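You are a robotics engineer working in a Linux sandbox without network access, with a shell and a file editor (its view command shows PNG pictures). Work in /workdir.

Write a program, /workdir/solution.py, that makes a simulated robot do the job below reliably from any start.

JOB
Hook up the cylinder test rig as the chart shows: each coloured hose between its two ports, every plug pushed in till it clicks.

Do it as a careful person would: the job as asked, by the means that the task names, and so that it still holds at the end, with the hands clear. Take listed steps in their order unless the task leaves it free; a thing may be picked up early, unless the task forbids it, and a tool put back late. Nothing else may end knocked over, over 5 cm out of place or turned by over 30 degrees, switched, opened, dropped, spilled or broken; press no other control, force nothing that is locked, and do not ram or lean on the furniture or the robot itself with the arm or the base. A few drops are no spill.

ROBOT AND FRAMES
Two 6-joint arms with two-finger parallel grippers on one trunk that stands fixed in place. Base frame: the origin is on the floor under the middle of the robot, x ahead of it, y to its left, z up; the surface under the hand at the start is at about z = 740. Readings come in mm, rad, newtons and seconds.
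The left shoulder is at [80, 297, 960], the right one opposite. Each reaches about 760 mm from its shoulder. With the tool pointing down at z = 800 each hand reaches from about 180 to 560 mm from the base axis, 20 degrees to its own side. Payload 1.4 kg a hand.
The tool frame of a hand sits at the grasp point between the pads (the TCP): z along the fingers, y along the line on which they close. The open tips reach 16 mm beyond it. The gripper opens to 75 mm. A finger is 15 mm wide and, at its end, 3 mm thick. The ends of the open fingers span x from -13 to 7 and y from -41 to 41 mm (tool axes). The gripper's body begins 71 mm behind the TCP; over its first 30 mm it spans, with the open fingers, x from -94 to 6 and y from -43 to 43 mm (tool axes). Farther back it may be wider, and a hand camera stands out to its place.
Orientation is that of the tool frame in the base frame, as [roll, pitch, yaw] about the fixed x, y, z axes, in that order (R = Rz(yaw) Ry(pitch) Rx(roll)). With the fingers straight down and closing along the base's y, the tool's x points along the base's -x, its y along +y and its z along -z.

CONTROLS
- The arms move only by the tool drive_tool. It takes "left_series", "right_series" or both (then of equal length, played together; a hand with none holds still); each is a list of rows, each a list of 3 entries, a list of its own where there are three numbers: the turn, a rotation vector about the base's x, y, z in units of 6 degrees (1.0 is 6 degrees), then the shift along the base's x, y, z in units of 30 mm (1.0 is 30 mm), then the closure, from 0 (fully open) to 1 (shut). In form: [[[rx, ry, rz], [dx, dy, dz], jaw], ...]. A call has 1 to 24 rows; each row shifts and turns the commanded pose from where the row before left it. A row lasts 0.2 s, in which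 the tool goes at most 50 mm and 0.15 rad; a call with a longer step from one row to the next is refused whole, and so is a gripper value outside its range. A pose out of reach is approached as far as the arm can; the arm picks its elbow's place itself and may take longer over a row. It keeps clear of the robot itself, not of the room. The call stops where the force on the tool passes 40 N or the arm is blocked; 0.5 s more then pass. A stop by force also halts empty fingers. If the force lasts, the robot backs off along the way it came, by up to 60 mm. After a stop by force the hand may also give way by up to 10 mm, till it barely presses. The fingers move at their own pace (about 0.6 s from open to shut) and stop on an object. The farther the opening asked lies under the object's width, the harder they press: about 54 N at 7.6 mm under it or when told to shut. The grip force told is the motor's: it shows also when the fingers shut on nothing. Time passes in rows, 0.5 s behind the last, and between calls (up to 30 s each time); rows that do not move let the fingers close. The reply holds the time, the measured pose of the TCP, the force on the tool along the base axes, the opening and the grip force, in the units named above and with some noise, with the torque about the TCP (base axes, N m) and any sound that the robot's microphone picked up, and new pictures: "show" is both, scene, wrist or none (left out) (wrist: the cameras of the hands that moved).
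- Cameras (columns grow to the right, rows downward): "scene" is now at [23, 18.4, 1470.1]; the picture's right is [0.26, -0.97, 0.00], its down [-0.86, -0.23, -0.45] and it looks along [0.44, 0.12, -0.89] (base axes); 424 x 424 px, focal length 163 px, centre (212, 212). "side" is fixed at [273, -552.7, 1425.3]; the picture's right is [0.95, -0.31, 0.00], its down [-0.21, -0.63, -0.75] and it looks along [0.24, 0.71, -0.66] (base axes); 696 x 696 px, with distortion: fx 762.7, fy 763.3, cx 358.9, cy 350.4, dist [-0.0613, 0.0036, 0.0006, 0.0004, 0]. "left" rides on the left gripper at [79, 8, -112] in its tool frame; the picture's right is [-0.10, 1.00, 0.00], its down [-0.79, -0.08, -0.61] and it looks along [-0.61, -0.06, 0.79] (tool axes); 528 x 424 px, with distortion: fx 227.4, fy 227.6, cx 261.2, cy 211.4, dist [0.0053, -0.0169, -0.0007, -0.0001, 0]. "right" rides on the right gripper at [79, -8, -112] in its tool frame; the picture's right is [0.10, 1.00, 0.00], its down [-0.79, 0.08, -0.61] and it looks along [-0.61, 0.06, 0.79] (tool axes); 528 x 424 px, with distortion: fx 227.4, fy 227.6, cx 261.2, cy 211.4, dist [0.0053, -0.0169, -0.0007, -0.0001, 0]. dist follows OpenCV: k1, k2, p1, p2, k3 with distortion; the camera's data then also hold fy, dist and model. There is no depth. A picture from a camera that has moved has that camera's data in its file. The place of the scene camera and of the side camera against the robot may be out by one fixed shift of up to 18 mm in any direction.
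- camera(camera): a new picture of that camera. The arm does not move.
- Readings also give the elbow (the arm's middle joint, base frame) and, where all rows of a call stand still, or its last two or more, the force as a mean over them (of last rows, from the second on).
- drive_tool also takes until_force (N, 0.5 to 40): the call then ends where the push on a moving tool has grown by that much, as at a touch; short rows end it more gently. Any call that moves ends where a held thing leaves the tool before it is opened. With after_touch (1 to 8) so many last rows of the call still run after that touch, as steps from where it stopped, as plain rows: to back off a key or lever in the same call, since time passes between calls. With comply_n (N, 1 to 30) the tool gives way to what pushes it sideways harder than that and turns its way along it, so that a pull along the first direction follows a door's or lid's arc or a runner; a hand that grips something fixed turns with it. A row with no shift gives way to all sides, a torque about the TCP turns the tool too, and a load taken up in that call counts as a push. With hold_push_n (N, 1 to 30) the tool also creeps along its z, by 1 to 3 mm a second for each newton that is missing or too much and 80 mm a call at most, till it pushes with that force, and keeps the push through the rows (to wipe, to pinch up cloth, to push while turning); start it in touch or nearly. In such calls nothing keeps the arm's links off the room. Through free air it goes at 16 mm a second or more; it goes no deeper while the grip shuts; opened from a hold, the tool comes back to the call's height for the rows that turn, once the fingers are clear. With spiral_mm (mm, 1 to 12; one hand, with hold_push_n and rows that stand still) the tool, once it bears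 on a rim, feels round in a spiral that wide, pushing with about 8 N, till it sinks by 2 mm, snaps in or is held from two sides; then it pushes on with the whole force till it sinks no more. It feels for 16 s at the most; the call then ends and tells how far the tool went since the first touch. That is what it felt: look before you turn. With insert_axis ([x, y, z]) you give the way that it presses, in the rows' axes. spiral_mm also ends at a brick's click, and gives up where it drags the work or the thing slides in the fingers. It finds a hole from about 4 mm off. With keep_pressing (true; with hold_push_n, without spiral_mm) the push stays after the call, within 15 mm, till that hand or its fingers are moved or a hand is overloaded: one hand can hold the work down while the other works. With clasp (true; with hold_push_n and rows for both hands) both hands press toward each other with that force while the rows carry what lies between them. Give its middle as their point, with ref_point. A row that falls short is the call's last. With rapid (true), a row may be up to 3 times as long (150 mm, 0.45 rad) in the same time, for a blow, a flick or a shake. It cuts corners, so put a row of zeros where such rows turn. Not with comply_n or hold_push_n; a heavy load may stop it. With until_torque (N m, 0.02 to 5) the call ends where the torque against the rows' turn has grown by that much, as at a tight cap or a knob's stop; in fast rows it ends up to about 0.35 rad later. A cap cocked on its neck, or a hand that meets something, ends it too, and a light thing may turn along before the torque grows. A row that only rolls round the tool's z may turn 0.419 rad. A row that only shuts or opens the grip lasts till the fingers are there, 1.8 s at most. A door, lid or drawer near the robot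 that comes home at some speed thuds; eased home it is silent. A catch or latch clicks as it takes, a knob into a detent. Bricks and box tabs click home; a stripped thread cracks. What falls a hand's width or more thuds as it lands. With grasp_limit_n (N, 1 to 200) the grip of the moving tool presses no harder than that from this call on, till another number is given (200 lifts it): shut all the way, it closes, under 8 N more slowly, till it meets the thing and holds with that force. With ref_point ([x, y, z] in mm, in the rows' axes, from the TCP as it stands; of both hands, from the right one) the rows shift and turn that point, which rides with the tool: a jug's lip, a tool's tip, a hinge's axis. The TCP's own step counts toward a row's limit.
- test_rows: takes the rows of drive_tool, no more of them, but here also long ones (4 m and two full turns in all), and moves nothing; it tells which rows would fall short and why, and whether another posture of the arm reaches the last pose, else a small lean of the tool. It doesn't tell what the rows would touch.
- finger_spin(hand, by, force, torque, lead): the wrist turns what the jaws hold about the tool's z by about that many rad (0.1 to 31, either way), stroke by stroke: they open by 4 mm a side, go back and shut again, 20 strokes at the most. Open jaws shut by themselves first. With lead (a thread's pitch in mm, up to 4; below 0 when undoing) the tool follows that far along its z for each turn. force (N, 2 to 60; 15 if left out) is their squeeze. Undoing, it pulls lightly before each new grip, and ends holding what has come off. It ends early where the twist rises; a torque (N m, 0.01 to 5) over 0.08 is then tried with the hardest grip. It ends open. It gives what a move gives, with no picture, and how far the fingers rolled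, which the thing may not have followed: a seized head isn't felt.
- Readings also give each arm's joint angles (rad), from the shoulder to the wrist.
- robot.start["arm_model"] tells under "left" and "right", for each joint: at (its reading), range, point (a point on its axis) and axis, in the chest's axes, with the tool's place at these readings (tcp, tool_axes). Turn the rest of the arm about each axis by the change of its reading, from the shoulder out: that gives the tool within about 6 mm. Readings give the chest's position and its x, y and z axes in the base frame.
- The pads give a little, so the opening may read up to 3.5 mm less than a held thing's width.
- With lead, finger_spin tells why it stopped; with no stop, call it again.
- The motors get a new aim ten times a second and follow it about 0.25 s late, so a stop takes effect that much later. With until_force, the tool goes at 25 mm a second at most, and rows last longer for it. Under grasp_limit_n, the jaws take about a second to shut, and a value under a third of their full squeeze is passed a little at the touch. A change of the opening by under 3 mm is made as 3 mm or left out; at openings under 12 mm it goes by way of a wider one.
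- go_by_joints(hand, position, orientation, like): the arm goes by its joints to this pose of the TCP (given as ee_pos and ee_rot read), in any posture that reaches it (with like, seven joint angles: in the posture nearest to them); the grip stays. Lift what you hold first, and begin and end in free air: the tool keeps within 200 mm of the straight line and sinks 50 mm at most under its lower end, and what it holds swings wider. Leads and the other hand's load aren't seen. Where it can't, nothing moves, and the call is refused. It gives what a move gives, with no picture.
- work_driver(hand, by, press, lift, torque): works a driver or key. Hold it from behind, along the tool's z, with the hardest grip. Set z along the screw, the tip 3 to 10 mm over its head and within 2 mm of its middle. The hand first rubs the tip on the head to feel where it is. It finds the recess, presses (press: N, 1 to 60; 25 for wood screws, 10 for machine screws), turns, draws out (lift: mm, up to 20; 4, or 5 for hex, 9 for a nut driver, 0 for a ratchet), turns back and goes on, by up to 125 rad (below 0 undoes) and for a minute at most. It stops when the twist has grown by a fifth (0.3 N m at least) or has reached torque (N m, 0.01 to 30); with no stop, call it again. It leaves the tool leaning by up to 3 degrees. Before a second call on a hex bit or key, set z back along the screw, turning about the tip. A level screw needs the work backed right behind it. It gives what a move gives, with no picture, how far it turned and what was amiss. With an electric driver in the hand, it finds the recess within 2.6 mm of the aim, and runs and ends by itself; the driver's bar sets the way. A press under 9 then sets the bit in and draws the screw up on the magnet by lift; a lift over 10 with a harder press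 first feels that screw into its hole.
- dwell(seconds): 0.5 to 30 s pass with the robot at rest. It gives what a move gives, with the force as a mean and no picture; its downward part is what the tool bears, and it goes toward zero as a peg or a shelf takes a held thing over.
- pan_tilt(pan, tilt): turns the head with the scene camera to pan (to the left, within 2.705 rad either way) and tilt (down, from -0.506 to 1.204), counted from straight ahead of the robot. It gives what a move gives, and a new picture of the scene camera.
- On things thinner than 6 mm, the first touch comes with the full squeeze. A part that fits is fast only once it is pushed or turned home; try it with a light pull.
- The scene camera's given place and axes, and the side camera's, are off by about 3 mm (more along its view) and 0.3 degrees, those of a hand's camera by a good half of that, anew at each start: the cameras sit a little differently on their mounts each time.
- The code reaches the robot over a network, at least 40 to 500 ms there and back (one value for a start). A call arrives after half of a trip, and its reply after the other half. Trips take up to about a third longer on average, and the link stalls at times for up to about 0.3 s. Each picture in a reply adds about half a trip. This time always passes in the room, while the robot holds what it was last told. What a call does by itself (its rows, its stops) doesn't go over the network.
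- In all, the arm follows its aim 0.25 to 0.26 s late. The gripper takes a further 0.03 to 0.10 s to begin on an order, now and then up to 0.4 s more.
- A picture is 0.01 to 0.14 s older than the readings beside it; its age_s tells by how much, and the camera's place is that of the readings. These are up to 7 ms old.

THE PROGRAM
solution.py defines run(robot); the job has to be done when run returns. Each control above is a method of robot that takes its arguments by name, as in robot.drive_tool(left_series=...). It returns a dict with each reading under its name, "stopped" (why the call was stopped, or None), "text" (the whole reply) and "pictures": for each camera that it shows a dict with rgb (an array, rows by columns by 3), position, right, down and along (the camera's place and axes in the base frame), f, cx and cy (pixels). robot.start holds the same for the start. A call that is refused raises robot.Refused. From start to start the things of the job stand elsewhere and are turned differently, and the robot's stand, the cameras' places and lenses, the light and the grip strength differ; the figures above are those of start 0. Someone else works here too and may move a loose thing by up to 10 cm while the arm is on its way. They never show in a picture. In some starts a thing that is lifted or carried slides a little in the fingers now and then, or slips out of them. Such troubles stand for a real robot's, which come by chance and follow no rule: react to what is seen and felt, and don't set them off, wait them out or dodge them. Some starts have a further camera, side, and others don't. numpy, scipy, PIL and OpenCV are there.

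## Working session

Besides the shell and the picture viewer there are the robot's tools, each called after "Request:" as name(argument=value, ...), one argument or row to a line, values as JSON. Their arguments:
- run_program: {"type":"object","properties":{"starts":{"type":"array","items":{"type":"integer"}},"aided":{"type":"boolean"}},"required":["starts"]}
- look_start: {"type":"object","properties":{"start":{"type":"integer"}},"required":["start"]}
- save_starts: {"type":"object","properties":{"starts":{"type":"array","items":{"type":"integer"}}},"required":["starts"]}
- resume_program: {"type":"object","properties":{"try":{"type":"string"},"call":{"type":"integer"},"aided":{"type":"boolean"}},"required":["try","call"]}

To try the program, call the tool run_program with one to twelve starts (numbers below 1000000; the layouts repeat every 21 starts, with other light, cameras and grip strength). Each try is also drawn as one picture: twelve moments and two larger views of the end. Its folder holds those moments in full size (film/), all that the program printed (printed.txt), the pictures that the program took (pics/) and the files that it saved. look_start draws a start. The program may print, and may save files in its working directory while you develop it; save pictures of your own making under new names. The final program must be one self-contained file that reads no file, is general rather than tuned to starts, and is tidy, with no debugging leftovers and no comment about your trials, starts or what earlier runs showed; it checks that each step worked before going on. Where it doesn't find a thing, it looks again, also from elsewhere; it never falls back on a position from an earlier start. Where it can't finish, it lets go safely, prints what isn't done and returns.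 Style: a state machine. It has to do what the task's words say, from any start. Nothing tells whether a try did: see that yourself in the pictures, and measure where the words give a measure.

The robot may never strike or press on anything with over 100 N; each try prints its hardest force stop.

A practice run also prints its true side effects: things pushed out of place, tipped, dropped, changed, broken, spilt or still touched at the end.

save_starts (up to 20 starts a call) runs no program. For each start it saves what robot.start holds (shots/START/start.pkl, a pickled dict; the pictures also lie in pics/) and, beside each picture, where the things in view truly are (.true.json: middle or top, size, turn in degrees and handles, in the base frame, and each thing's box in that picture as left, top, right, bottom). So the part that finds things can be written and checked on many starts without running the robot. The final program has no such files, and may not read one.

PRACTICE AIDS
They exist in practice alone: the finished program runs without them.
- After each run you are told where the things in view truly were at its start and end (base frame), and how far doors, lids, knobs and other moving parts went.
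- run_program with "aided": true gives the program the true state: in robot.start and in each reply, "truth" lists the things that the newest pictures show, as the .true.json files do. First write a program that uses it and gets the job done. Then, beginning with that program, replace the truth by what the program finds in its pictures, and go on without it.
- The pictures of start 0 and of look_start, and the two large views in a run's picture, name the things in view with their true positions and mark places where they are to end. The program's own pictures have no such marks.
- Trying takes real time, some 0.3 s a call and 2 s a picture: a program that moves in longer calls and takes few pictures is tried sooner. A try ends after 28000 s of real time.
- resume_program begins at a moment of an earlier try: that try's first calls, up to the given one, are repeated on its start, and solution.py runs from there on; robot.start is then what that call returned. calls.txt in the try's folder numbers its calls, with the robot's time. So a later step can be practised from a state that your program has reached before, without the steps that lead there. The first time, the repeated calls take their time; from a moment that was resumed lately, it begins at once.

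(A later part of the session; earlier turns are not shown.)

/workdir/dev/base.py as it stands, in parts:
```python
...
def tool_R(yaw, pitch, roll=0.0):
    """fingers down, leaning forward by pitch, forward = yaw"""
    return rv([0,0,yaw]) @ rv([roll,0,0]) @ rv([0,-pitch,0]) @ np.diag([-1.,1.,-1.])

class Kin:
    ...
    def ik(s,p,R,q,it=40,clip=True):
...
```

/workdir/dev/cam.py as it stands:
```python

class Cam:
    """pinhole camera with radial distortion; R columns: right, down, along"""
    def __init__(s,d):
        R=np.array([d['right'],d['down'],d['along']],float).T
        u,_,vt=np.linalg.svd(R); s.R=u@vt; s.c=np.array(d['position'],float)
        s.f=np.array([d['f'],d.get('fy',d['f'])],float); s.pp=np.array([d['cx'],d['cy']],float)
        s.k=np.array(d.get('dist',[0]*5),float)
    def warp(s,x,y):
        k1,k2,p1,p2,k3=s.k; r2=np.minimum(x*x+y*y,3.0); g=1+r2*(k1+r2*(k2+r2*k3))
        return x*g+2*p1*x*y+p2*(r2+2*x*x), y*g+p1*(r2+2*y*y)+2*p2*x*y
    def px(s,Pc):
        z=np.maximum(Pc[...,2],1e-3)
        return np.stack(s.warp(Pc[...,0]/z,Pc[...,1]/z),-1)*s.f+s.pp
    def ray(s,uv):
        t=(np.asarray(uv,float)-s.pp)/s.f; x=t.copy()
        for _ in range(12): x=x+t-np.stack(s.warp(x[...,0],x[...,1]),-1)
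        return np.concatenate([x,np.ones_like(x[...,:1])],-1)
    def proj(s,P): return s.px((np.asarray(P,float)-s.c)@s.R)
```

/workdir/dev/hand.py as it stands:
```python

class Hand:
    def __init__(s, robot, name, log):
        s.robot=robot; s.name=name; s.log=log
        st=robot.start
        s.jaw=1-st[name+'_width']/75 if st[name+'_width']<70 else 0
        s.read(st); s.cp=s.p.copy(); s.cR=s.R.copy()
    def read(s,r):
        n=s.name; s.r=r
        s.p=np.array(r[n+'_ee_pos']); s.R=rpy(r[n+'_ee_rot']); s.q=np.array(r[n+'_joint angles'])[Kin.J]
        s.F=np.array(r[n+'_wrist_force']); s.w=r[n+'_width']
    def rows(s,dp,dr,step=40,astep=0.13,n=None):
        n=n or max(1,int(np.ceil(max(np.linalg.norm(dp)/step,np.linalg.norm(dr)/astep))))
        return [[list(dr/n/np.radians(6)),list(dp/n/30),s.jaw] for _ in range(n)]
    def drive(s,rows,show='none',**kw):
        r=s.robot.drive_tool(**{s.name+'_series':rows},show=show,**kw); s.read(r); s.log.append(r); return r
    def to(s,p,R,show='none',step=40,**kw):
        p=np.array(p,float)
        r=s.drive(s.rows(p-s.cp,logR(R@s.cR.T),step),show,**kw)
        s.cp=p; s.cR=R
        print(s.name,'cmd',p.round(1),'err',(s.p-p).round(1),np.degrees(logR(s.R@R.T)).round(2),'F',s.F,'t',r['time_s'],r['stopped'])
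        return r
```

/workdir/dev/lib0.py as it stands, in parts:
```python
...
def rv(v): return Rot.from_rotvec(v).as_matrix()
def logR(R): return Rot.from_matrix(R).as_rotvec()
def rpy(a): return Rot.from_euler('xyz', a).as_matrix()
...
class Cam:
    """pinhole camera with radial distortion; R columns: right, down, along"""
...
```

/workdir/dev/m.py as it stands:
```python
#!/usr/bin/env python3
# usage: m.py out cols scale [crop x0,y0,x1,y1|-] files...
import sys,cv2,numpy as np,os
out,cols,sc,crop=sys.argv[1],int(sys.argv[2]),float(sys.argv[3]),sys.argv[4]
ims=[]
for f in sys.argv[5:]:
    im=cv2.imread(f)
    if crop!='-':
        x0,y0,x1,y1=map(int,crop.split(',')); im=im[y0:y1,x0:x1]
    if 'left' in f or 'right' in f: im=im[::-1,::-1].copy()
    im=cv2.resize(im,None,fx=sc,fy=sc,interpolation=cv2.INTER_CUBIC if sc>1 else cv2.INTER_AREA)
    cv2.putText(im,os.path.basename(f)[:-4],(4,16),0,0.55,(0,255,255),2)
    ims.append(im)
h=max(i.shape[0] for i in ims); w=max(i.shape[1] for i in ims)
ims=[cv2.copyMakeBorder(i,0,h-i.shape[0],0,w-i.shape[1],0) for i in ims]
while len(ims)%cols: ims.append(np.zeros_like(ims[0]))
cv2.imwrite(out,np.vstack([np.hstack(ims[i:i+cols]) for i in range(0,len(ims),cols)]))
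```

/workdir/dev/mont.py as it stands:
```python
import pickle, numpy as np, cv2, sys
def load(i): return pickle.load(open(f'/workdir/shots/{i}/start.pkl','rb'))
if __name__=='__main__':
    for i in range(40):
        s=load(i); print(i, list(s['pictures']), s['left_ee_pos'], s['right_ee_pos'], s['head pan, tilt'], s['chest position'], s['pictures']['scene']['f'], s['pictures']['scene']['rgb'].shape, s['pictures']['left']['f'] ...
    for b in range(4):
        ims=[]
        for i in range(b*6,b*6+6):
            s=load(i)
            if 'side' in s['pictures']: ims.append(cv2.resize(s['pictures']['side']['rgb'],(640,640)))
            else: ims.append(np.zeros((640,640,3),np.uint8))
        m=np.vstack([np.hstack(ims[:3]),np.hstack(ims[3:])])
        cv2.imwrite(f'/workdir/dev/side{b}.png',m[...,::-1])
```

```bash
cd /workdir; cat > dev/rig.py <<'E'

PORT_Y = dict(zip(['AIR','IN','OUT','P','A','B','1','2'],[262.7,182.0,128.0,47.5,0.0,-47.5,-127.1,-227.4]))
PORT_X, PORT_Z, HOLE_R = -11.0, 40.3, 3.5
PORTS = np.array([[PORT_X,y,PORT_Z] for y in PORT_Y.values()])
BOXES = np.array([[[-5.5,-284.5,0],[85.6,297.1,7.2]],
 [[0,244.1,7.2],[44.5,282,73]],[[0,108.6,7.2],[49.4,201.9,73]],[[0,-68.6,7.2],[40.6,68.6,73]],
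 [[0,-141.4,7.2],[55.5,-113.7,73]],[[0,-242.1,7.2],[55.5,-214.7,73]]])

def sample(img,uv):
    sh=uv.shape[:-1]; m=uv.reshape(-1,2).astype(np.float32); n=len(m)
    m=np.vstack([m,np.zeros((-n%512 or (0 if n else 512),2),np.float32)]).reshape(-1,512,2)
    o=cv2.remap(img,m[...,0],m[...,1],cv2.INTER_LINEAR,borderMode=cv2.BORDER_REPLICATE)
    return o.reshape(-1,*img.shape[2:])[:n].reshape(sh+img.shape[2:])

def port_spots(img):
    """dark discs in brass rings: (u, v, radius, strength)"""
    o=np.log(img[...,0]+12)+1.0*np.log((img[...,0]+12)/(img[...,2]+12))
    br=np.log((img[...,0]+12)/(img[...,2]+12))
    best=np.zeros(o.shape,np.float32); rad=np.zeros(o.shape,np.float32)
    for r in (1.6,2.1,2.8,3.6,4.6,6.0):
        b=cv2.GaussianBlur(o,(0,0),0.3*r); bb=cv2.GaussianBlur(br,(0,0),0.3*r); ring=None
        for a in np.arange(8)*np.pi/4:
            M=np.float32([[1,0,1.5*r*np.cos(a)],[0,1,1.35*r*np.sin(a)]])
            s=np.minimum(cv2.warpAffine(b,M,o.shape[::-1],borderMode=cv2.BORDER_REPLICATE)-b, 2*cv2.warpAffine(bb,M,o.shape[::-1])-0.4)
            ring=s if ring is None else np.minimum(ring,s)
        rad[ring>best]=r; best=np.maximum(best,ring)
    v,u=np.nonzero((best>0.22)&(best==cv2.dilate(best,np.ones((7,7)))))
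    k=np.argsort(-best[v,u])[:16]
    return np.c_[u,v,rad[v,u],best[v,u]][k]

def box_edges(c, boxes=None):
    """points, directions of rig edges seen from c"""
    boxes=BOXES if boxes is None else boxes
    pts=[];dirs=[];ids=[]
    for bi,b in enumerate(boxes):
        for a in range(3):
            i,j=(a+1)%3,(a+2)%3
            for si in (0,1):
                for sj in (0,1):
                    vi=(c[i]-b[si,i])*(2*si-1); vj=(c[j]-b[sj,j])*(2*sj-1)
                    if max(vi,vj)<8 or (min(vi,vj)>-4 and min(vi,vj)<25): continue
                    t=np.arange(b[0,a]+3,b[1,a]-2.9,10 if bi==0 and a==1 else 5)
                    p=np.zeros((len(t),3)); p[:,a]=t; p[:,i]=b[si,i]; p[:,j]=b[sj,j]
                    pts.append(p); dirs.append(np.tile(np.eye(3)[a],(len(t),1))); ids+= [(bi,a,si,sj)]*len(t)
    pts=np.vstack(pts); dirs=np.vstack(dirs); ok=np.ones(len(pts),bool)
    d=c-pts; d[np.abs(d)<1e-6]=1e-6
    extra=np.array([[[4,-215,12],[52,-141,68]],[[5,112,73],[45,195,120]],[[3,12,73],[38,66,96]]])
    for b in np.vstack([boxes,extra]):
        t0=(b[0]+0.5-pts)/d; t1=(b[1]-0.5-pts)/d
        ok&=~((np.minimum(t0,t1).max(1)<np.maximum(t0,t1).min(1))&(np.maximum(t0,t1).min(1)>0))
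    return pts[ok],dirs[ok],np.array(ids)[ok]

def find_edges(img,cam,R,c,pts,dirs,reach,free):
    Pc=(pts-c)@R; uv=cam.px(Pc); t=cam.px(Pc+dirs@R)-uv; L=np.linalg.norm(t,axis=1); t/=L[:,None]+1e-9
    n=t[:,::-1]*[1,-1]; s=np.arange(-reach-1,reach+1.01,0.5)
    g=uv[:,None,None]+s[None,:,None,None]*n[:,None,None]+np.array([-1.5,0,1.5])[None,None,:,None]*t[:,None,None]
    pr=sample(img,g).mean(2); gr=np.linalg.norm(pr[:,4:]-pr[:,:-4],axis=2)
    sc=gr*np.exp(-0.5*(s[2:-2]/reach)**2)
    k=sc.argmax(1); i=np.arange(len(k)); kk=np.clip(k,1,gr.shape[1]-2)
    a,b,d=gr[i,kk-1],gr[i,kk],gr[i,kk+1]
    off=s[2:-2][kk]+0.5*np.clip(0.5*(a-d)/np.minimum(a-2*b+d,-1e-6),-1,1)
    ok=(Pc[:,2]>30)&(np.abs(Pc[:,:2]).max(1)<1.35*Pc[:,2])&(b>0.12)&(k==kk)&(L>0.15)&(sample(free,uv+off[:,None]*n)>0.99)&(sample(free,uv)>0.99)
    return ok,uv+off[:,None]*n,n

def find_port(img,cam,R,c,P,reach,free):
    """centre of the port's hole near its predicted place, in pixels"""
    st=0.5; m=int((reach+8)/st); g=np.arange(-m,m+1)*st
    X=P+np.stack(np.broadcast_arrays(0*g[:,None],g[None,:],g[:,None]),-1)
    Pc=(X-c)@R
    if Pc[...,2].min()<30 or np.abs(Pc[m,m,:2]).max()>1.25*Pc[m,m,2]: return None
    uv=cam.px(Pc); p=sample(img,uv)+12; fr=sample(free,uv)
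    o=cv2.GaussianBlur(2*np.log(p[...,0])-np.log(p[...,2]),(0,0),1.0)
    cen=cv2.GaussianBlur(o,(0,0),2.0); r=5.3/st; k=int(8/st)
    ang=np.arange(12)*np.pi/6
    ring=np.array([np.roll(o,(int(round(r*np.sin(a))),int(round(r*np.cos(a)))),(0,1)) for a in ang])
    sc=(np.sort(ring,0)[:4].mean(0)-cen)[k:-k,k:-k]
    j,i=np.unravel_index(sc.argmax(),sc.shape)
    if sc[j,i]<0.3: return None
    q=np.array([i+k,j+k],float); ang=np.arange(24)*np.pi/12; D=np.c_[np.cos(ang),np.sin(ang)]; rr=np.arange(1.5,5.6,0.25)/st
    lin=p[...,0]*1.5-p[...,2]*0.5
    for _ in range(3):
        pr=sample(lin,q+rr[None,:,None]*D[:,None]); lo=sample(lin,q+D*1.5).mean(); hi=pr[:,-5:].max(1)
        f=np.clip((pr-lo)/np.maximum(hi-lo,1)[:,None],0,1); e=rr[-1]-f.sum(1)*(rr[1]-rr[0])
        w=(hi-lo>10)*1.0; A=np.c_[D,np.ones(24)]
        for _ in range(3):
            x=np.linalg.lstsq(A*w[:,None],e*w,rcond=None)[0]; res=(A@x-e)*st; w=(hi-lo>10)/(1+(res/0.3)**2)
        q+=np.clip(x[:2],-3,3)
    if not 2.4<x[2]*st<4.4 or w.sum()<14 or sample(fr,q+D*3.5/st).min()<0.5: return None
    return sample(uv.astype(np.float32),q[None])[0].astype(float),x[2]*st

def solve_pose(cam,R,c,pts,uv,n,sig,prior,scale,it=6):
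    R0,c0,W=prior
    for _ in range(it):
        Pc=(pts-c)@R; u=cam.px(Pc); r=((u-uv)*n).sum(1)/sig
        G=np.stack([((cam.px(Pc+e*0.1)-u)*n).sum(1)/0.1 for e in np.eye(3)],1)@R.T
        J=np.c_[-G,np.cross(G,pts-c)]/sig[:,None]
        w=1/(1+(r/scale)**2)**2
        e=np.r_[c-c0,logR(R@R0.T)]
        H=J.T@(J*w[:,None])
        d=-np.linalg.solve(H+W,J.T@(w*r)+W@e)
        c=c+d[:3]; R=rv(d[3:])@R
    return R,c,H,r,w

def track_rig(img,cam,R,c,free,W,stages=((6,8),(3,3),(2,2))):
    lg=cv2.GaussianBlur(np.sqrt(img+4)/4,(0,0),0.6); prior=(R,c,W)
    for reach,preach in stages:
        pts,dirs,ids=box_edges(c); ok,uv,n=find_edges(lg,cam,R,c,pts,dirs,reach,free)
        pts,uv,n,ids=pts[ok],uv[ok],n[ok],ids[ok]; sig=np.full(len(pts),1.0); ne=len(pts); seen={}
        for name,P in zip(PORT_Y,PORTS):
            f=find_port(img,cam,R,c,P,preach,free)
            if f is not None:
                seen[name]=f; pts=np.vstack([pts,P,P]); uv=np.vstack([uv,f[0],f[0]]); n=np.vstack([n,np.eye(2)]); sig=np.r_[sig,.15,.15]
        scale=np.r_[np.full(ne,reach*0.6),np.full(len(pts)-ne,preach*2.5)]
        R,c,H,r,w=solve_pose(cam,R,c,pts,uv,n,sig,prior,scale)
    return dict(R=R,c=c,H=H,r=r,w=w,seen=seen,pts=pts,uv=uv,n=n,ne=ne,ids=ids)

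def locate_rig(img,cam,R,c):
    """R, c: camera in a frame with the table at z=0; gives the camera in the rig's frame"""
    sp=port_spots(img); rays=cam.ray(sp[:,:2])@R.T; rays/=np.linalg.norm(rays,axis=1)[:,None]
    best=(0,None)
    bl=cv2.blur(img,(3,3))+10
    valve=np.array([[0,y,z] for y in (-60,-24,24,60) for z in (20,45,62)]); red=np.array([[0,y,z] for y in (249,277) for z in (18,66)])
    for i in range(len(sp)):
        for j in range(len(sp)):
            if rays[i,2]>-0.05 or rays[j,2]>-0.05: continue
            A=c+rays[i]*(PORT_Z-c[2])/rays[i,2]; B=c+rays[j]*(PORT_Z-c[2])/rays[j,2]
            d=A-B; L=np.linalg.norm(d)
            if d[1]<=0.8*L: continue
            for a in range(8):
                for b in range(a+1,min(a+4,8)):
                    k=(PORTS[a,1]-PORTS[b,1])/L
                    if not 0.7<k<1.4: continue
                    Rz=rv([0,0,np.arctan2(d[0],d[1])]); Rr=Rz@R; cr=PORTS[a]+Rz@(c-A)*k
                    uv=cam.px((PORTS-cr)@Rr); D=np.linalg.norm(uv[:,None]-sp[None,:,:2],axis=2).min(1)
                    s=np.exp(-(D/6)**2).sum()
                    if s<2.4: continue
                    v=sample(bl,cam.px((valve-cr)@Rr)); r_=sample(bl,cam.px((red-cr)@Rr))
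                    s+=2*(v[:,2]>1.4*v[:,0]).mean()+(r_[:,0]>1.8*r_[:,1]).mean()
                    if s>best[0]: best=(s,(Rr,cr))
    return best

def gripper_free(img):
    m=cv2.blur(img,(5,5)); dark=((m.max(2)<85)&(m.max(2)-m.min(2)<0.3*m.max(2)+3)).astype(np.uint8)
    return dark
E
cat dev/base.py dev/cam.py dev/rig.py > dev/lib0.py
cat > dev/t1.py <<'E'
from lib0 import *
from mont import load
# static gripper mask, open
for h in ('left','right'):
    ims=np.array([load(i)['pictures'][h]['rgb'] for i in range(0,40)]).astype(np.float32)
    m=np.median(ims,0).astype(np.uint8); cv2.imwrite(f'med_{h}.png',m[...,::-1])
    g=(ims.max(3)<100).mean(0)>0.6
    cv2.imwrite(f'mask_{h}.png',(g*255).astype(np.uint8))
E
cd dev; python3 t1.py; ./m.py v.png 2 1.5 - med_left.png med_right.png mask_left.png mask_right.png
```

```text
(no output)
```

View /workdir/dev/v.png

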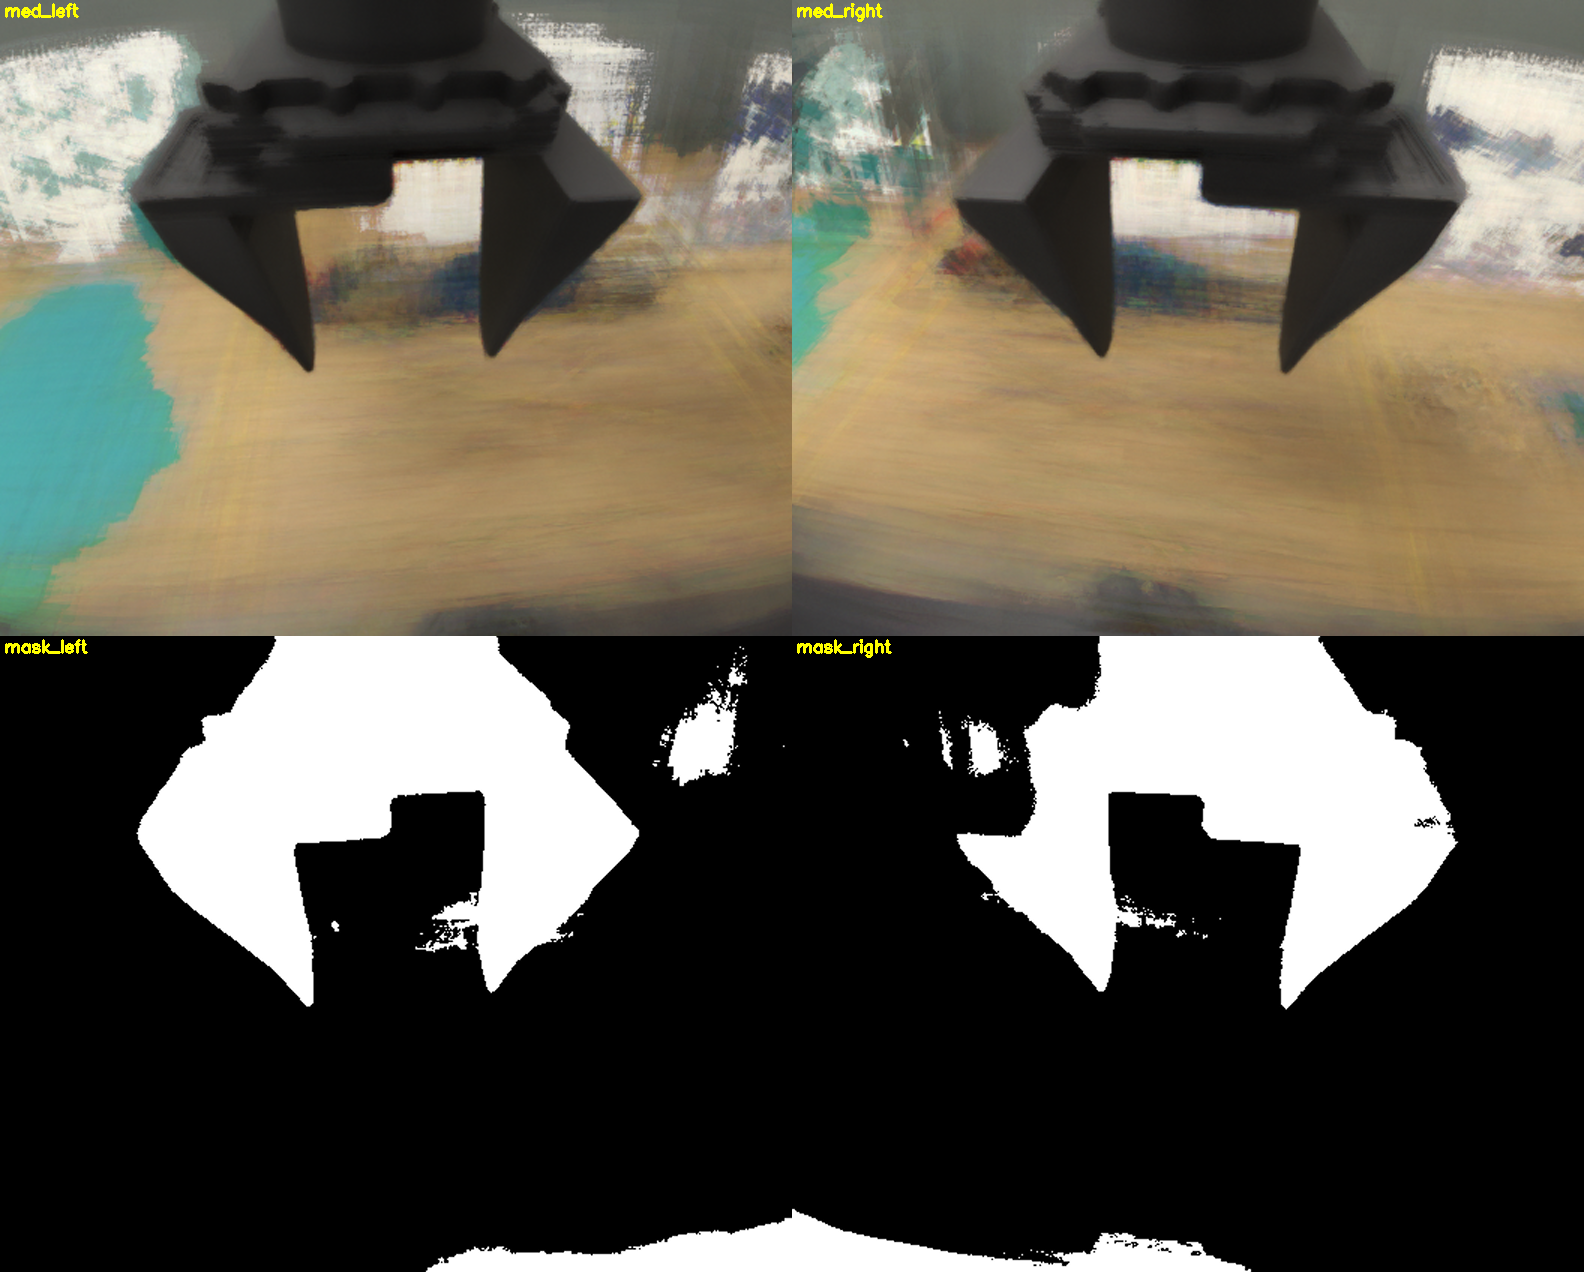

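```bash
cd /workdir/dev; cat > t2.py <<'E'
from lib0 import *
from mont import load
np.set_printoptions(precision=1,suppress=True)
s=load(0); cam=Cam(s['pictures']['left']); R=rpy(s['left_ee_rot']); p=np.array(s['left_ee_pos'])
Rt=R.T@cam.R; ct=R.T@(cam.c-p); print(ct,np.round(Rt,3).tolist())
def bp(X,Y,ax,val):
    r=Rt@cam.ray([527.5-X/1.5,423.5-Y/1.5]); return ct+r*(val-ct[ax])/r[ax]
for X,Y in [(311,372),(175,260),(135,195),(180,120),(491,358),(570,270),(641,198),(570,115),(390,205),(392,160),(205,100),(203,75),(275,5),(500,5),(570,90),(297,208),(484,158)]: print(X,Y,bp(X,Y,0,6))
for X,Y in [(311,372),(314,350),(313,320),(305,270),(295,210)]: print(X,Y,bp(X,Y,1,37.5))
for X,Y in [(491,358),(482,340),(480,320),(484,250),(484,158)]: print(X,Y,bp(X,Y,1,-37.5))
E
python3 t2.py
```

```text
[  78.3    8.3 -112.4] [[-0.097, -0.786, -0.61], [0.995, -0.076, -0.061], [0.001, -0.613, 0.79]]
311 372 [ 6. 38. 13.]
175 260 [  6.   60.4 -51. ]
135 195 [  6.   59.5 -70.1]
180 120 [  6.   42.8 -84.8]
491 358 [  6.  -38.5  14.1]
570 270 [  6.  -52.9 -36.8]
641 198 [  6.  -61.9 -61.9]
570 115 [  6.  -34.1 -82.7]
390 205 [  6.    3.5 -63.8]
392 160 [  6.    2.9 -74.9]
205 100 [  6.   36.8 -88. ]
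203 75 [  6.   35.5 -91.9]
275 5 [   6.    20.8 -100.8]
500 5 [   6.   -15.3 -100.2]
570 90 [  6.  -32.3 -87.4]
297 208 [  6.   25.7 -64.4]
484 158 [  6.  -17.6 -74.4]
311 372 [ 7.1 37.5 11.1]
314 350 [-5.3 37.5 13.8]
313 320 [-17.4  37.5   8.1]
305 270 [-28.5  37.5 -11.9]
295 210 [-39.5  37.5 -33.4]
491 358 [  7.5 -37.5  11.5]
482 340 [ -4.6 -37.5  15.8]
480 320 [-12.2 -37.5  10.8]
484 250 [-27.3 -37.5 -17.5]
484 158 [-49.3 -37.5 -45.4]
```

```bash
cd /workdir/dev; python3 - <<'E'
s=open('rig.py').read()
s=s[:s.index('def gripper_free')]
s+='''
FINGER=np.array([(7,0,13),(7,3,13),(-5,0,16),(-5,3,16),(-15,0,9),(-28,0,-14),(-50,0,-45),(6,0,-66),(6,24.5,-62),(6,23,-51),(6,15,-36),(6,23,-71),(6,5,-86)],float)
BODY=np.array([(6,y,z) for y,z in ((-43,-63),(43,-63),(43,-80),(-43,-80),(-37,-92),(37,-92),(-20,-103),(20,-103),(-20,-112),(20,-112))],float)
def free_mask(cam,Rt,ct,width,shape,grow=3):
    m=np.zeros(shape[:2],np.uint8)
    for P in (BODY,FINGER+[0,width/2,0],(FINGER+[0,width/2,0])*[1,-1,1]):
        cv2.fillConvexPoly(m,cv2.convexHull(np.round(cam.px((P-ct)@Rt)).astype(np.int32)),1)
    m=cv2.dilate(m,np.ones((2*grow+1,2*grow+1),np.uint8))
    m[:2]=m[-2:]=1; m[:,:2]=m[:,-2:]=1
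    return (1-m).astype(np.float32)

def mount(r,h):
    cam=Cam(r['pictures'][h]); R=rpy(r[h+'_ee_rot']); p=np.array(r[h+'_ee_pos'])
    return cam,R.T@cam.R,R.T@(cam.c-p)
'''
open('rig.py','w').write(s)
E
cat base.py cam.py rig.py > lib0.py
cat > t3.py <<'E'
from lib0 import *
import sys
np.set_printoptions(precision=2,suppress=True,linewidth=170)
def draw(img,cam,t,free):
    im=img.copy(); im[free<0.5]*=0.6
    im=cv2.resize(im.astype(np.uint8)[...,::-1],None,fx=2,fy=2)
    for u,w in zip(cam.px((t['pts']-t['c'])@t['R']),t['w']): cv2.circle(im,tuple(int(v) for v in (u*2+.5)*16),20,(0,255,0) if w>0.4 else (0,0,255),-1,cv2.LINE_AA,4)
    return im[::-1,::-1]
if __name__=='__main__':
  log=pickle.load(open(sys.argv[1]+'/log.pkl','rb')); out=[]
  for r in log:
    for h in ('left','right'):
        if h not in r['pictures']: continue
        img=r['pictures'][h]['rgb'].astype(np.float32); cam,Rt,ct=mount(r,h); free=free_mask(cam,Rt,ct,r[h+'_width'],img.shape)
        t0=time.time()
        s,b=locate_rig(img,cam,cam.R,cam.c-[0,0,740])
        if b is None: print(h,'none'); continue
        t1=time.time()
        t=track_rig(img,cam,b[0],b[1],free,np.diag([1/30**2]*3+[1/0.1**2]*3),((12,8),(8,5),(5,4),(3,3),(2,2)))
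        ne=t['ne']
        print(h,round(s,1),'c',cam.c-t['c'],'rot',np.degrees(logR(t['R']@cam.R.T)),'ne',ne,int((t['w'][:ne]>.4).sum()),'ports',len(t['seen']),'rms px %.2f'%(np.sqrt(np.mean(t['r'][ne:]**2))*.15),'hole %.2f'%np.mean([v[1] for v in t['seen'].values()]),'t %.2f %.2f'%(t1-t0,time.time()-t1))
        out.append(draw(img,cam,t,free)[200:650])
  cv2.imwrite('v.png',np.vstack([np.hstack([out[i],out[i+1]]) for i in (1,4,10)]))
E
python3 t3.py ../runs/003_start0
```

```text
left 9.3 c [488.1   96.8  739.71] rot [-0.8   4.08 -1.22] ne 380 275 ports 4 rms px 0.07 hole 3.47 t 0.15 0.10
left 10.2 c [484.66  89.01 742.2 ] rot [ 0.49  3.94 -2.08] ne 507 381 ports 8 rms px 0.19 hole 3.56 t 0.17 0.10
left 8.1 c [481.71  84.91 741.64] rot [ 1.81  4.14 -1.93] ne 465 360 ports 8 rms px 0.30 hole 3.68 t 0.16 0.11
left 6.0 c [510.56  73.09 776.13] rot [ 0.27 -7.87 -4.62] ne 245 137 ports 4 rms px 1.34 hole 3.80 t 0.16 0.09
left 6.6 c [484.47  88.34 741.02] rot [ 0.49  4.37 -1.15] ne 369 262 ports 5 rms px 0.13 hole 3.90 t 0.17 0.09
left 6.2 c [487.76  94.54 742.5 ] rot [-0.79  3.35 -0.78] ne 267 180 ports 3 rms px 0.05 hole 3.83 t 0.15 0.08
left 3.3 c [519.17 141.36 779.27] rot [  0.32 -10.06  11.6 ] ne 256 126 ports 1 rms px 0.02 hole 3.17 t 0.15 0.08
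left 5.8 c [484.92  92.31 743.62] rot [-1.68  3.34 -1.97] ne 460 363 ports 3 rms px 0.24 hole 3.44 t 0.14 0.08
right 6.8 c [491.84  91.78 740.44] rot [ 0.02  1.38 -3.17] ne 329 246 ports 5 rms px 0.05 hole 3.38 t 0.16 0.08
right 9.5 c [486.68  92.69 742.72] rot [ 0.54  0.82 -2.5 ] ne 446 310 ports 7 rms px 0.19 hole 3.48 t 0.17 0.09
right 7.1 c [485.4   94.71 742.63] rot [ 0.27  0.95 -2.92] ne 338 210 ports 6 rms px 0.28 hole 3.76 t 0.15 0.09
right 6.8 c [489.75  91.79 745.47] rot [ 0.02 -0.07 -3.72] ne 224 138 ports 4 rms px 0.09 hole 3.75 t 0.14 0.08
right 6.0 c [489.59  91.41 742.47] rot [ 0.32  0.68 -3.56] ne 256 170 ports 4 rms px 0.07 hole 3.76 t 0.13 0.08
right none
```

View /workdir/dev/v.png

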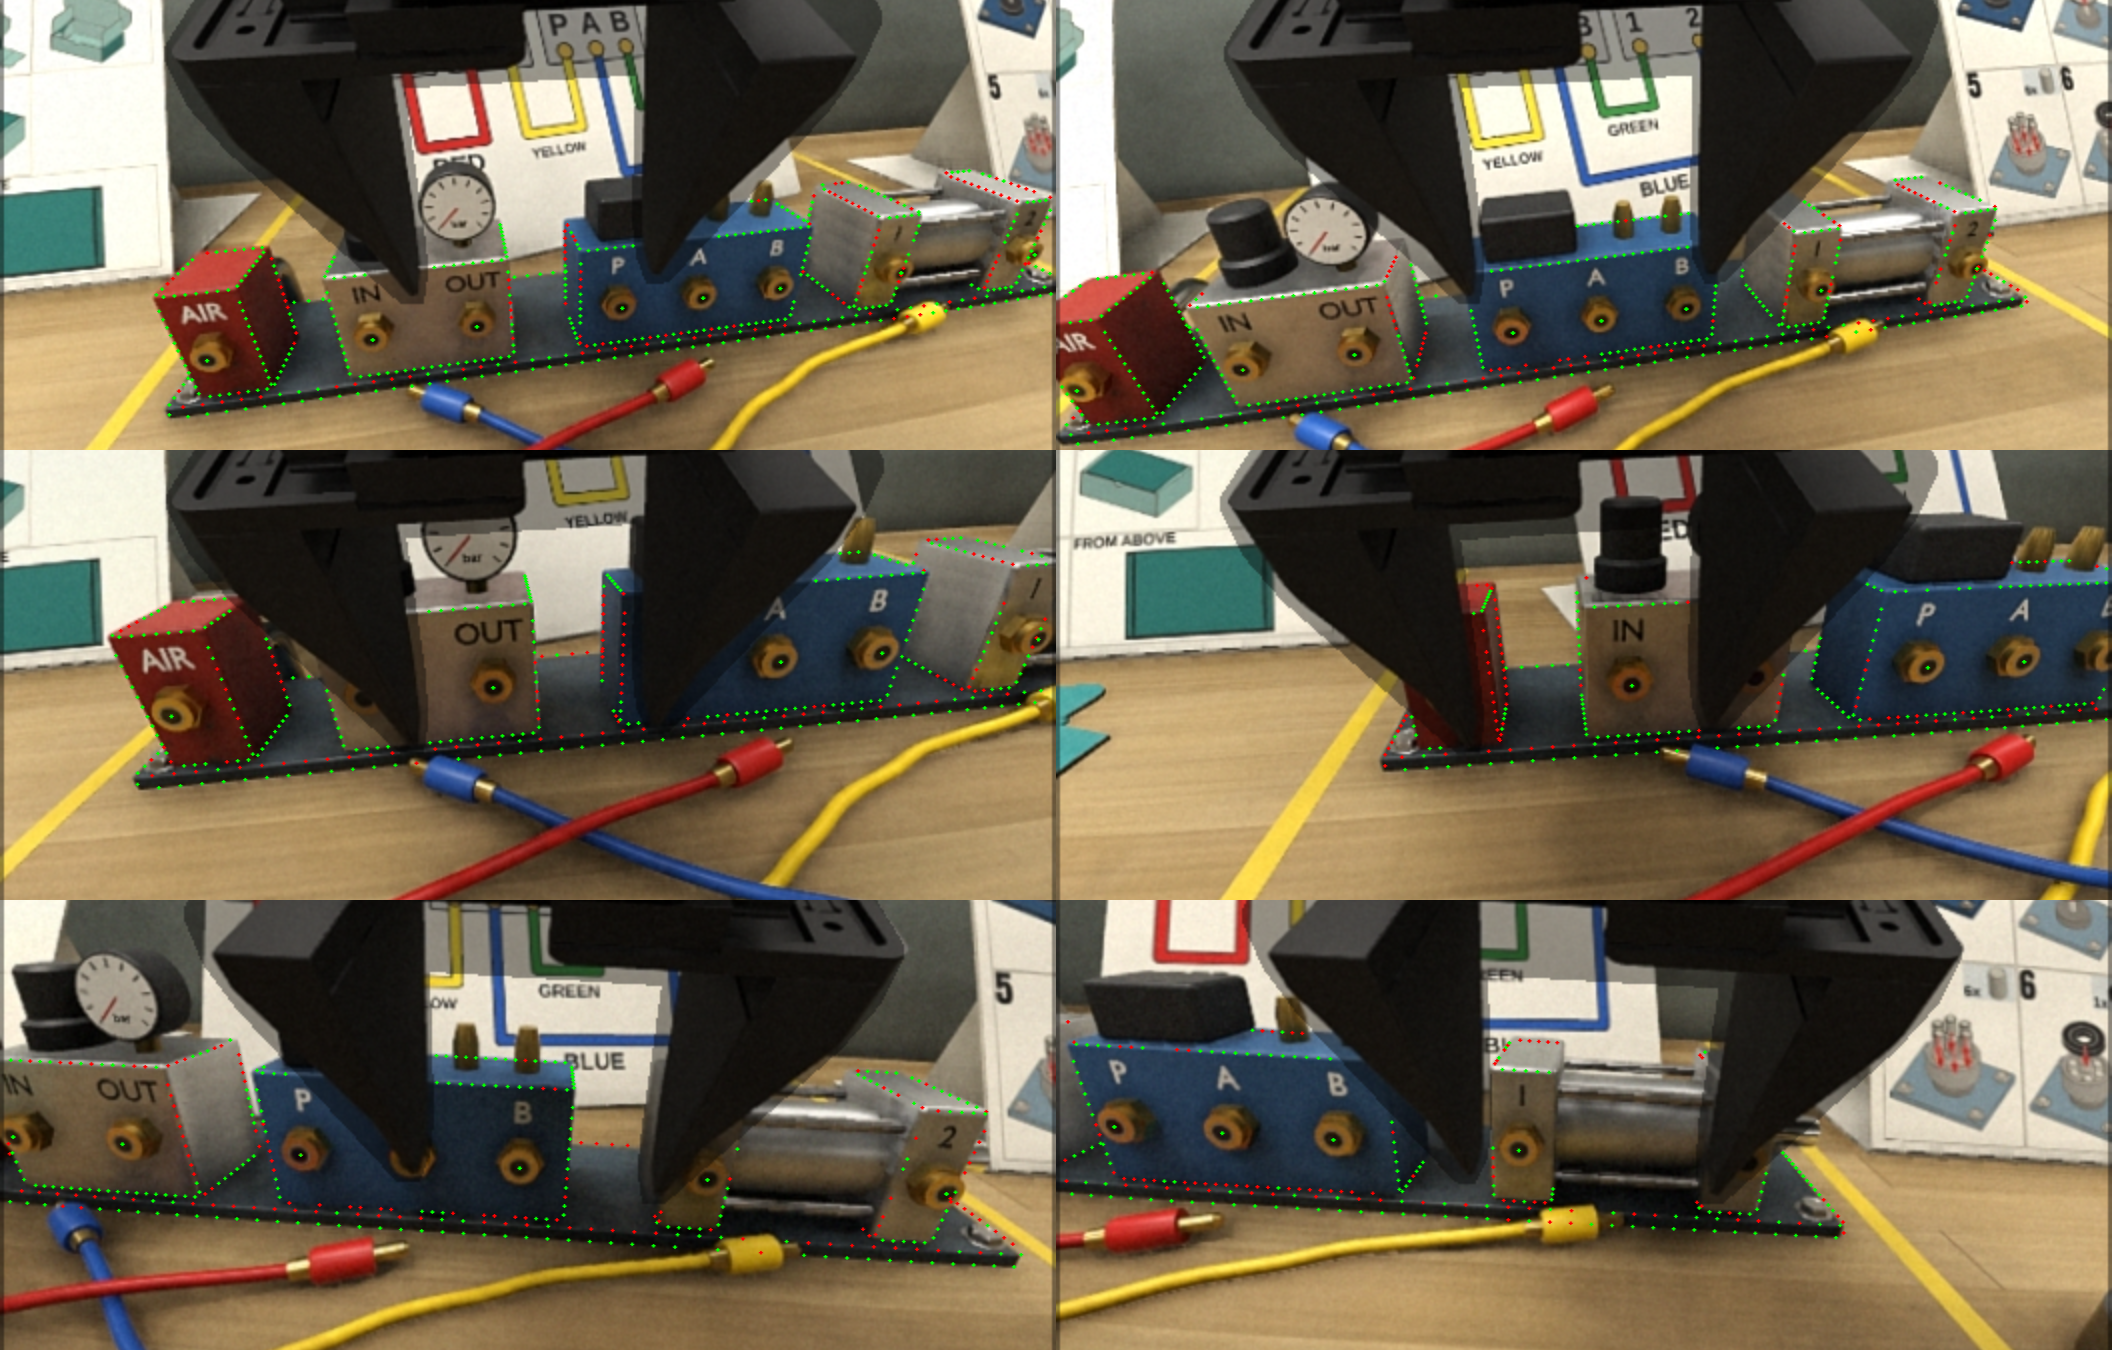

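```bash
cd /workdir; cat > dev/e2.py <<'E'

def run(robot):
    log=[]
    H={h:Hand(robot,h,log) for h in ('left','right')}
    D=np.radians; rng=np.random.default_rng(1)
    try:
        for h,sg in (('left',1),('right',-1)):
            H[h].to([300,sg*330,980],tool_R(0,0))
        for h,sg in (('left',1),('right',-1)):
            A=H[h]; k=Kin(robot.start['arm_model'][h],np.array(robot.start['chest position']))
            A.to([370,sg*130,900],tool_R(0,D(30)))
            A.drive(A.rows(np.zeros(3),np.zeros(3),n=2),'wrist')
            n=0
            while n<26:
                p=np.array([rng.uniform(300,440),sg*rng.uniform(-80,330),rng.uniform(830,930)])
                if p[0]>390: p[2]=max(p[2],860)
                yaw=D(rng.uniform(-40,40))-0.8*np.arctan2(p[1],350)
                R=tool_R(yaw,D(rng.uniform(10,42)),D(rng.uniform(-8,8)))
                q,e=k.ik(p,R,A.q)
                if e>1 or q[2]<0.6 or (q-k.rng[:,0]).min()<0.1 or (k.rng[:,1]-q).min()<0.1: continue
                rows=A.rows(p-A.cp,logR(R@A.cR.T))+A.rows(np.zeros(3),np.zeros(3),n=3)
                if len(rows)>24: continue
                r=A.drive(rows,'wrist'); A.cp=p; A.cR=R; n+=1; r['cmd']=(p,R)
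                if r['stopped']: print(r['stopped']); return
            A.to([300,sg*330,980],tool_R(0,0))
    finally:
        pickle.dump([robot.start]+log,open('log.pkl','wb'))
E
cat dev/base.py dev/hand.py dev/e2.py > solution.py
```

```text
(no output)
```

Request:
run_program(
  starts=[2,9,13],
)

```text
start 2: the program ran to its end; ended at 144 s after 60 calls; force stops 0; side effects: none; picture: runs/004_start2/film.png
truly, at the start (base frame, mm): red air hose middle [464.0, 155.0, 746.0]; red hose plug middle [419.0, 305.0, 747.0], turned -166.0 degrees; red hose plug middle [517.0, 8.0, 748.0], turned 40.0 degrees; yellow air hose middle [500.0, 66.0, 746.0]; yellow hose plug middle [501.0, 222.0, 748.0], turned 0.0 degrees; yellow hose plug middle [510.0, -90.0, 748.0], turned -177.0 degrees; green air hose middle [359.0, -126.0, 744.0]; green hose plug middle [342.0, 29.0, 747.0], turned -176.0 degrees; green hose plug middle [376.0, -281.0, 747.0], turned 6.0 degrees; blue air hose middle [472.0, -25.0, 744.0]; blue hose plug middle [426.0, 191.0, 747.0], turned 9.0 degrees; blue hose plug middle [519.0, -241.0, 747.0], turned 10.0 degrees; steel tyre middle [453.0, -370.0, 752.0], turned -90.0 degrees; teal mailer right inner wall middle [383.0, 406.0, 741.0], turned to 0.0 degrees (shut 90.0, open 0.0); flanged inner race middle [398.0, -450.0, 758.0], turned -90.0 degrees; teal mailer right wall top middle [383.0, 435.0, 741.0], turned to 0.0 degrees (shut 90.0, open 0.0)
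truly, at the end (base frame, mm): red air hose middle [464.0, 155.0, 746.0]; red hose plug middle [419.0, 305.0, 747.0], turned -166.0 degrees; red hose plug middle [517.0, 8.0, 748.0], turned 40.0 degrees; yellow air hose middle [500.0, 66.0, 746.0]; yellow hose plug middle [501.0, 222.0, 748.0], turned 0.0 degrees; yellow hose plug middle [510.0, -90.0, 748.0], turned -177.0 degrees; green air hose middle [359.0, -126.0, 744.0]; green hose plug middle [342.0, 29.0, 747.0], turned -176.0 degrees; green hose plug middle [376.0, -281.0, 747.0], turned 6.0 degrees; blue air hose middle [472.0, -25.0, 744.0]; blue hose plug middle [426.0, 191.0, 747.0], turned 9.0 degrees; blue hose plug middle [519.0, -241.0, 747.0], turned 10.0 degrees; teal mailer right inner wall middle [383.0, 406.0, 741.0], turned to 0.0 degrees (shut 90.0, open 0.0); teal mailer right wall top middle [383.0, 435.0, 741.0], turned to 0.0 degrees (shut 90.0, open 0.0); steel tyre middle [453.0, -370.0, 752.0], turned -90.0 degrees; teal mailer right front ear middle [301.0, 470.0, 741.0], turned to -0.0 degrees (shut 90.0, open 0.0)
truly, parts that move: teal mailer right inner wall turns from 90 (shut) to 0 (open) degrees: 0 at the start, 0 to 0 on the way, 0 at the end; teal mailer right wall top turns from 90 (shut) to 0 (open) degrees: 0 at the start, 0 to 0 on the way, 0 at the end; teal mailer right front ear turns from 90 (shut) to 0 (open) degrees: -0 at the start, -0 to -0 on the way, -0 at the end; teal mailer right outer wall turns from 90 (shut) to 0 (open) degrees: -0 at the start, -0 to -0 on the way, -0 at the end; teal mailer right back ear turns from 90 (shut) to 0 (open) degrees: 0 at the start, 0 to 0 on the way, 0 at the end
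left cmd [300. 330. 980.] err [ 0.7 -1.2  2.1] [0.66 0.29 1.46] F [0.4 0.1 1.4] t 1.8 None
right cmd [ 300. -330.  980.] err [-1.   1.8  1.5] [-0.2   0.52 -1.41] F [ 1.5 -1.5  1.7] t 3.6 None
left cmd [370. 130. 900.] err [-4.4  1.4  0.1] [ 0.3   1.29 -1.37] F [-0.4 -0.2  0.5] t 5.5 None
left cmd [300. 330. 980.] err [ 3.6 -1.5 -2.7] [ 0.91 -0.73  1.87] F [ 0.  -0.4 -1.1] t 74.2 None
right cmd [ 370. -130.  900.] err [-6.6  0.6 -2.4] [0.   2.21 1.54] F [-1.1 -0.6  1.6] t 76.1 None
right cmd [ 300. -330.  980.] err [8.3 2.5 0.3] [-0.74 -0.9  -1.87] F [-0.8 -0.3 -0.8] t 144.3 None

start 9: the program ran to its end; ended at 175 s after 60 calls; force stops 0; side effects: none; picture: runs/004_start9/film.png
truly, at the start (base frame, mm): red air hose middle [374.0, 38.0, 744.0]; red hose plug middle [359.0, 193.0, 747.0], turned 6.0 degrees; red hose plug middle [389.0, -117.0, 747.0], turned 7.0 degrees; yellow air hose middle [468.0, 58.0, 746.0]; yellow hose plug middle [476.0, 214.0, 747.0], turned 177.0 degrees; yellow hose plug middle [449.0, -96.0, 748.0], turned 8.0 degrees; green air hose middle [302.0, 15.0, 744.0]; green hose plug middle [285.0, 170.0, 747.0], turned -176.0 degrees; green hose plug middle [318.0, -140.0, 747.0], turned 6.0 degrees; blue air hose middle [462.0, -53.0, 744.0]; blue hose plug middle [410.0, 162.0, 747.0], turned 13.0 degrees; blue hose plug middle [510.0, -269.0, 747.0], turned -162.0 degrees; teal mailer right inner wall middle [383.0, 406.0, 741.0], turned to 0.0 degrees (shut 90.0, open 0.0); teal mailer right wall top middle [383.0, 435.0, 741.0], turned to 0.0 degrees (shut 90.0, open 0.0); teal mailer right front ear middle [301.0, 470.0, 741.0], turned to -0.0 degrees (shut 90.0, open 0.0); teal mailer right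 outer wall middle [383.0, 465.0, 741.0], turned to -0.0 degrees (shut 90.0, open 0.0)
truly, at the end (base frame, mm): red air hose middle [374.0, 38.0, 744.0]; red hose plug middle [359.0, 193.0, 747.0], turned 6.0 degrees; red hose plug middle [389.0, -117.0, 747.0], turned 7.0 degrees; yellow air hose middle [468.0, 58.0, 746.0]; yellow hose plug middle [476.0, 214.0, 747.0], turned 177.0 degrees; yellow hose plug middle [449.0, -96.0, 748.0], turned 8.0 degrees; green air hose middle [302.0, 15.0, 744.0]; green hose plug middle [285.0, 170.0, 747.0], turned -176.0 degrees; green hose plug middle [318.0, -140.0, 747.0], turned 6.0 degrees; blue air hose middle [462.0, -53.0, 744.0]; blue hose plug middle [410.0, 162.0, 747.0], turned 13.0 degrees; blue hose plug middle [510.0, -269.0, 747.0], turned -162.0 degrees; teal mailer right inner wall middle [383.0, 406.0, 741.0], turned to 0.0 degrees (shut 90.0, open 0.0); teal mailer right wall top middle [383.0, 435.0, 741.0], turned to 0.0 degrees (shut 90.0, open 0.0); teal mailer right front ear middle [301.0, 470.0, 741.0], turned to -0.0 degrees (shut 90.0, open 0.0); steel tyre middle [453.0, -370.0, 752.0], turned -90.0 degrees
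truly, parts that move: teal mailer right inner wall turns from 90 (shut) to 0 (open) degrees: 0 at the start, 0 to 0 on the way, 0 at the end; teal mailer right wall top turns from 90 (shut) to 0 (open) degrees: 0 at the start, 0 to 0 on the way, 0 at the end; teal mailer right front ear turns from 90 (shut) to 0 (open) degrees: -0 at the start, -0 to -0 on the way, -0 at the end; teal mailer right outer wall turns from 90 (shut) to 0 (open) degrees: -0 at the start, -0 to -0 on the way, -0 at the end; teal mailer right back ear turns from 90 (shut) to 0 (open) degrees: 0 at the start, 0 to 0 on the way, 0 at the end
left cmd [300. 330. 980.] err [-3.  -0.3  0.7] [0.2  0.29 1.41] F [-0.8  0.3  0.6] t 1.8 None
right cmd [ 300. -330.  980.] err [-2.6  0.8  2.2] [-0.55  0.24 -1.41] F [-2.5 -0.5 -0.5] t 4.2 None
left cmd [370. 130. 900.] err [-5.7  2.8  0. ] [ 0.11  1.92 -1.88] F [ 0.7 -0.1  1.5] t 6.4 None
left cmd [300. 330. 980.] err [ 0.4  2.9 -3.1] [0.61 0.01 1.18] F [ 0.9 -0.6 -1.8] t 90.0 None
right cmd [ 370. -130.  900.] err [-7.4 -0.9  2.2] [-0.26  1.92  1.8 ] F [ 0.6 -0.6  0.9] t 92.2 None
right cmd [ 300. -330.  980.] err [ 8.5  0.2 -1.5] [-0.8  -1.08 -1.93] F [ 0.5 -1.  -1. ] t 174.8 None

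start 13: the program ran to its end; ended at 142 s after 60 calls; force stops 0; side effects: none; picture: runs/004_start13/film.png
truly, at the start (base frame, mm): red air hose middle [314.0, 106.0, 744.0]; red hose plug middle [278.0, 258.0, 747.0], turned 13.0 degrees; red hose plug middle [349.0, -45.0, 747.0], turned 15.0 degrees; yellow air hose middle [454.0, 21.0, 744.0]; yellow hose plug middle [470.0, 176.0, 747.0], turned -6.0 degrees; yellow hose plug middle [438.0, -134.0, 747.0], turned 173.0 degrees; green air hose middle [242.0, 98.0, 744.0]; green hose plug middle [234.0, 254.0, 747.0], turned -179.0 degrees; green hose plug middle [250.0, -58.0, 747.0], turned 3.0 degrees; blue air hose middle [349.0, 81.0, 744.0]; blue hose plug middle [324.0, 301.0, 747.0], turned 6.0 degrees; blue hose plug middle [373.0, -138.0, 747.0], turned 6.0 degrees; teal mailer right inner wall middle [333.0, 456.0, 741.0], turned to 0.0 degrees (shut 90.0, open 0.0); steel tyre middle [403.0, -320.0, 752.0], turned -90.0 degrees; teal mailer right wall top middle [333.0, 485.0, 741.0], turned to 0.0 degrees (shut 90.0, open 0.0); teal mailer right outer wall middle [333.0, 515.0, 741.0], turned to -0.0 degrees (shut 90.0, open 0.0)
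truly, at the end (base frame, mm): red air hose middle [314.0, 106.0, 744.0]; red hose plug middle [278.0, 258.0, 747.0], turned 13.0 degrees; red hose plug middle [349.0, -45.0, 747.0], turned 15.0 degrees; yellow air hose middle [454.0, 21.0, 744.0]; yellow hose plug middle [470.0, 176.0, 747.0], turned -6.0 degrees; yellow hose plug middle [438.0, -134.0, 747.0], turned 173.0 degrees; green air hose middle [242.0, 98.0, 744.0]; green hose plug middle [234.0, 254.0, 747.0], turned -179.0 degrees; green hose plug middle [250.0, -58.0, 747.0], turned 3.0 degrees; blue air hose middle [349.0, 81.0, 744.0]; blue hose plug middle [324.0, 301.0, 747.0], turned 6.0 degrees; blue hose plug middle [373.0, -138.0, 747.0], turned 6.0 degrees; flanged inner race middle [348.0, -400.0, 758.0], turned -90.0 degrees; steel tyre middle [403.0, -320.0, 752.0], turned -90.0 degrees; teal mailer right inner wall middle [333.0, 456.0, 741.0], turned to 0.0 degrees (shut 90.0, open 0.0); brass cage middle [448.0, -405.0, 749.0], turned -80.0 degrees
truly, parts that move: teal mailer right inner wall turns from 90 (shut) to 0 (open) degrees: 0 at the start, 0 to 0 on the way, 0 at the end; teal mailer right wall top turns from 90 (shut) to 0 (open) degrees: 0 at the start, 0 to 0 on the way, 0 at the end; teal mailer right outer wall turns from 90 (shut) to 0 (open) degrees: -0 at the start, -0 to -0 on the way, -0 at the end; teal mailer right front ear turns from 90 (shut) to 0 (open) degrees: -0 at the start, -0 to -0 on the way, -0 at the end; teal mailer right back ear turns from 90 (shut) to 0 (open) degrees: 0 at the start, 0 to 0 on the way, 0 at the end
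left cmd [300. 330. 980.] err [-1.5 -0.9  1.3] [0.2  0.12 1.41] F [0.8 0.  0.2] t 1.6 None
right cmd [ 300. -330.  980.] err [-2.8  3.2  0.4] [-0.2   0.52 -1.69] F [-2.  -0.4 -1.3] t 3.8 None
left cmd [370. 130. 900.] err [-7.7  0.9 -1.8] [ 0.37  2.26 -1.68] F [-0.5  0.8  0.5] t 5.5 None
left cmd [300. 330. 980.] err [ 3.9  0.3 -3.8] [ 0.9  -0.5   1.87] F [-0.5  0.2 -1.3] t 72.8 None
right cmd [ 370. -130.  900.] err [-7.8 -1.8 -1.4] [-0.41  1.98  1.71] F [-1.2 -0.5 -0.1] t 74.5 None
right cmd [ 300. -330.  980.] err [ 6.3  0.7 -1.3] [-0.63 -1.19 -1.99] F [ 1.1 -0.3 -0.7] t 141.5 None
```

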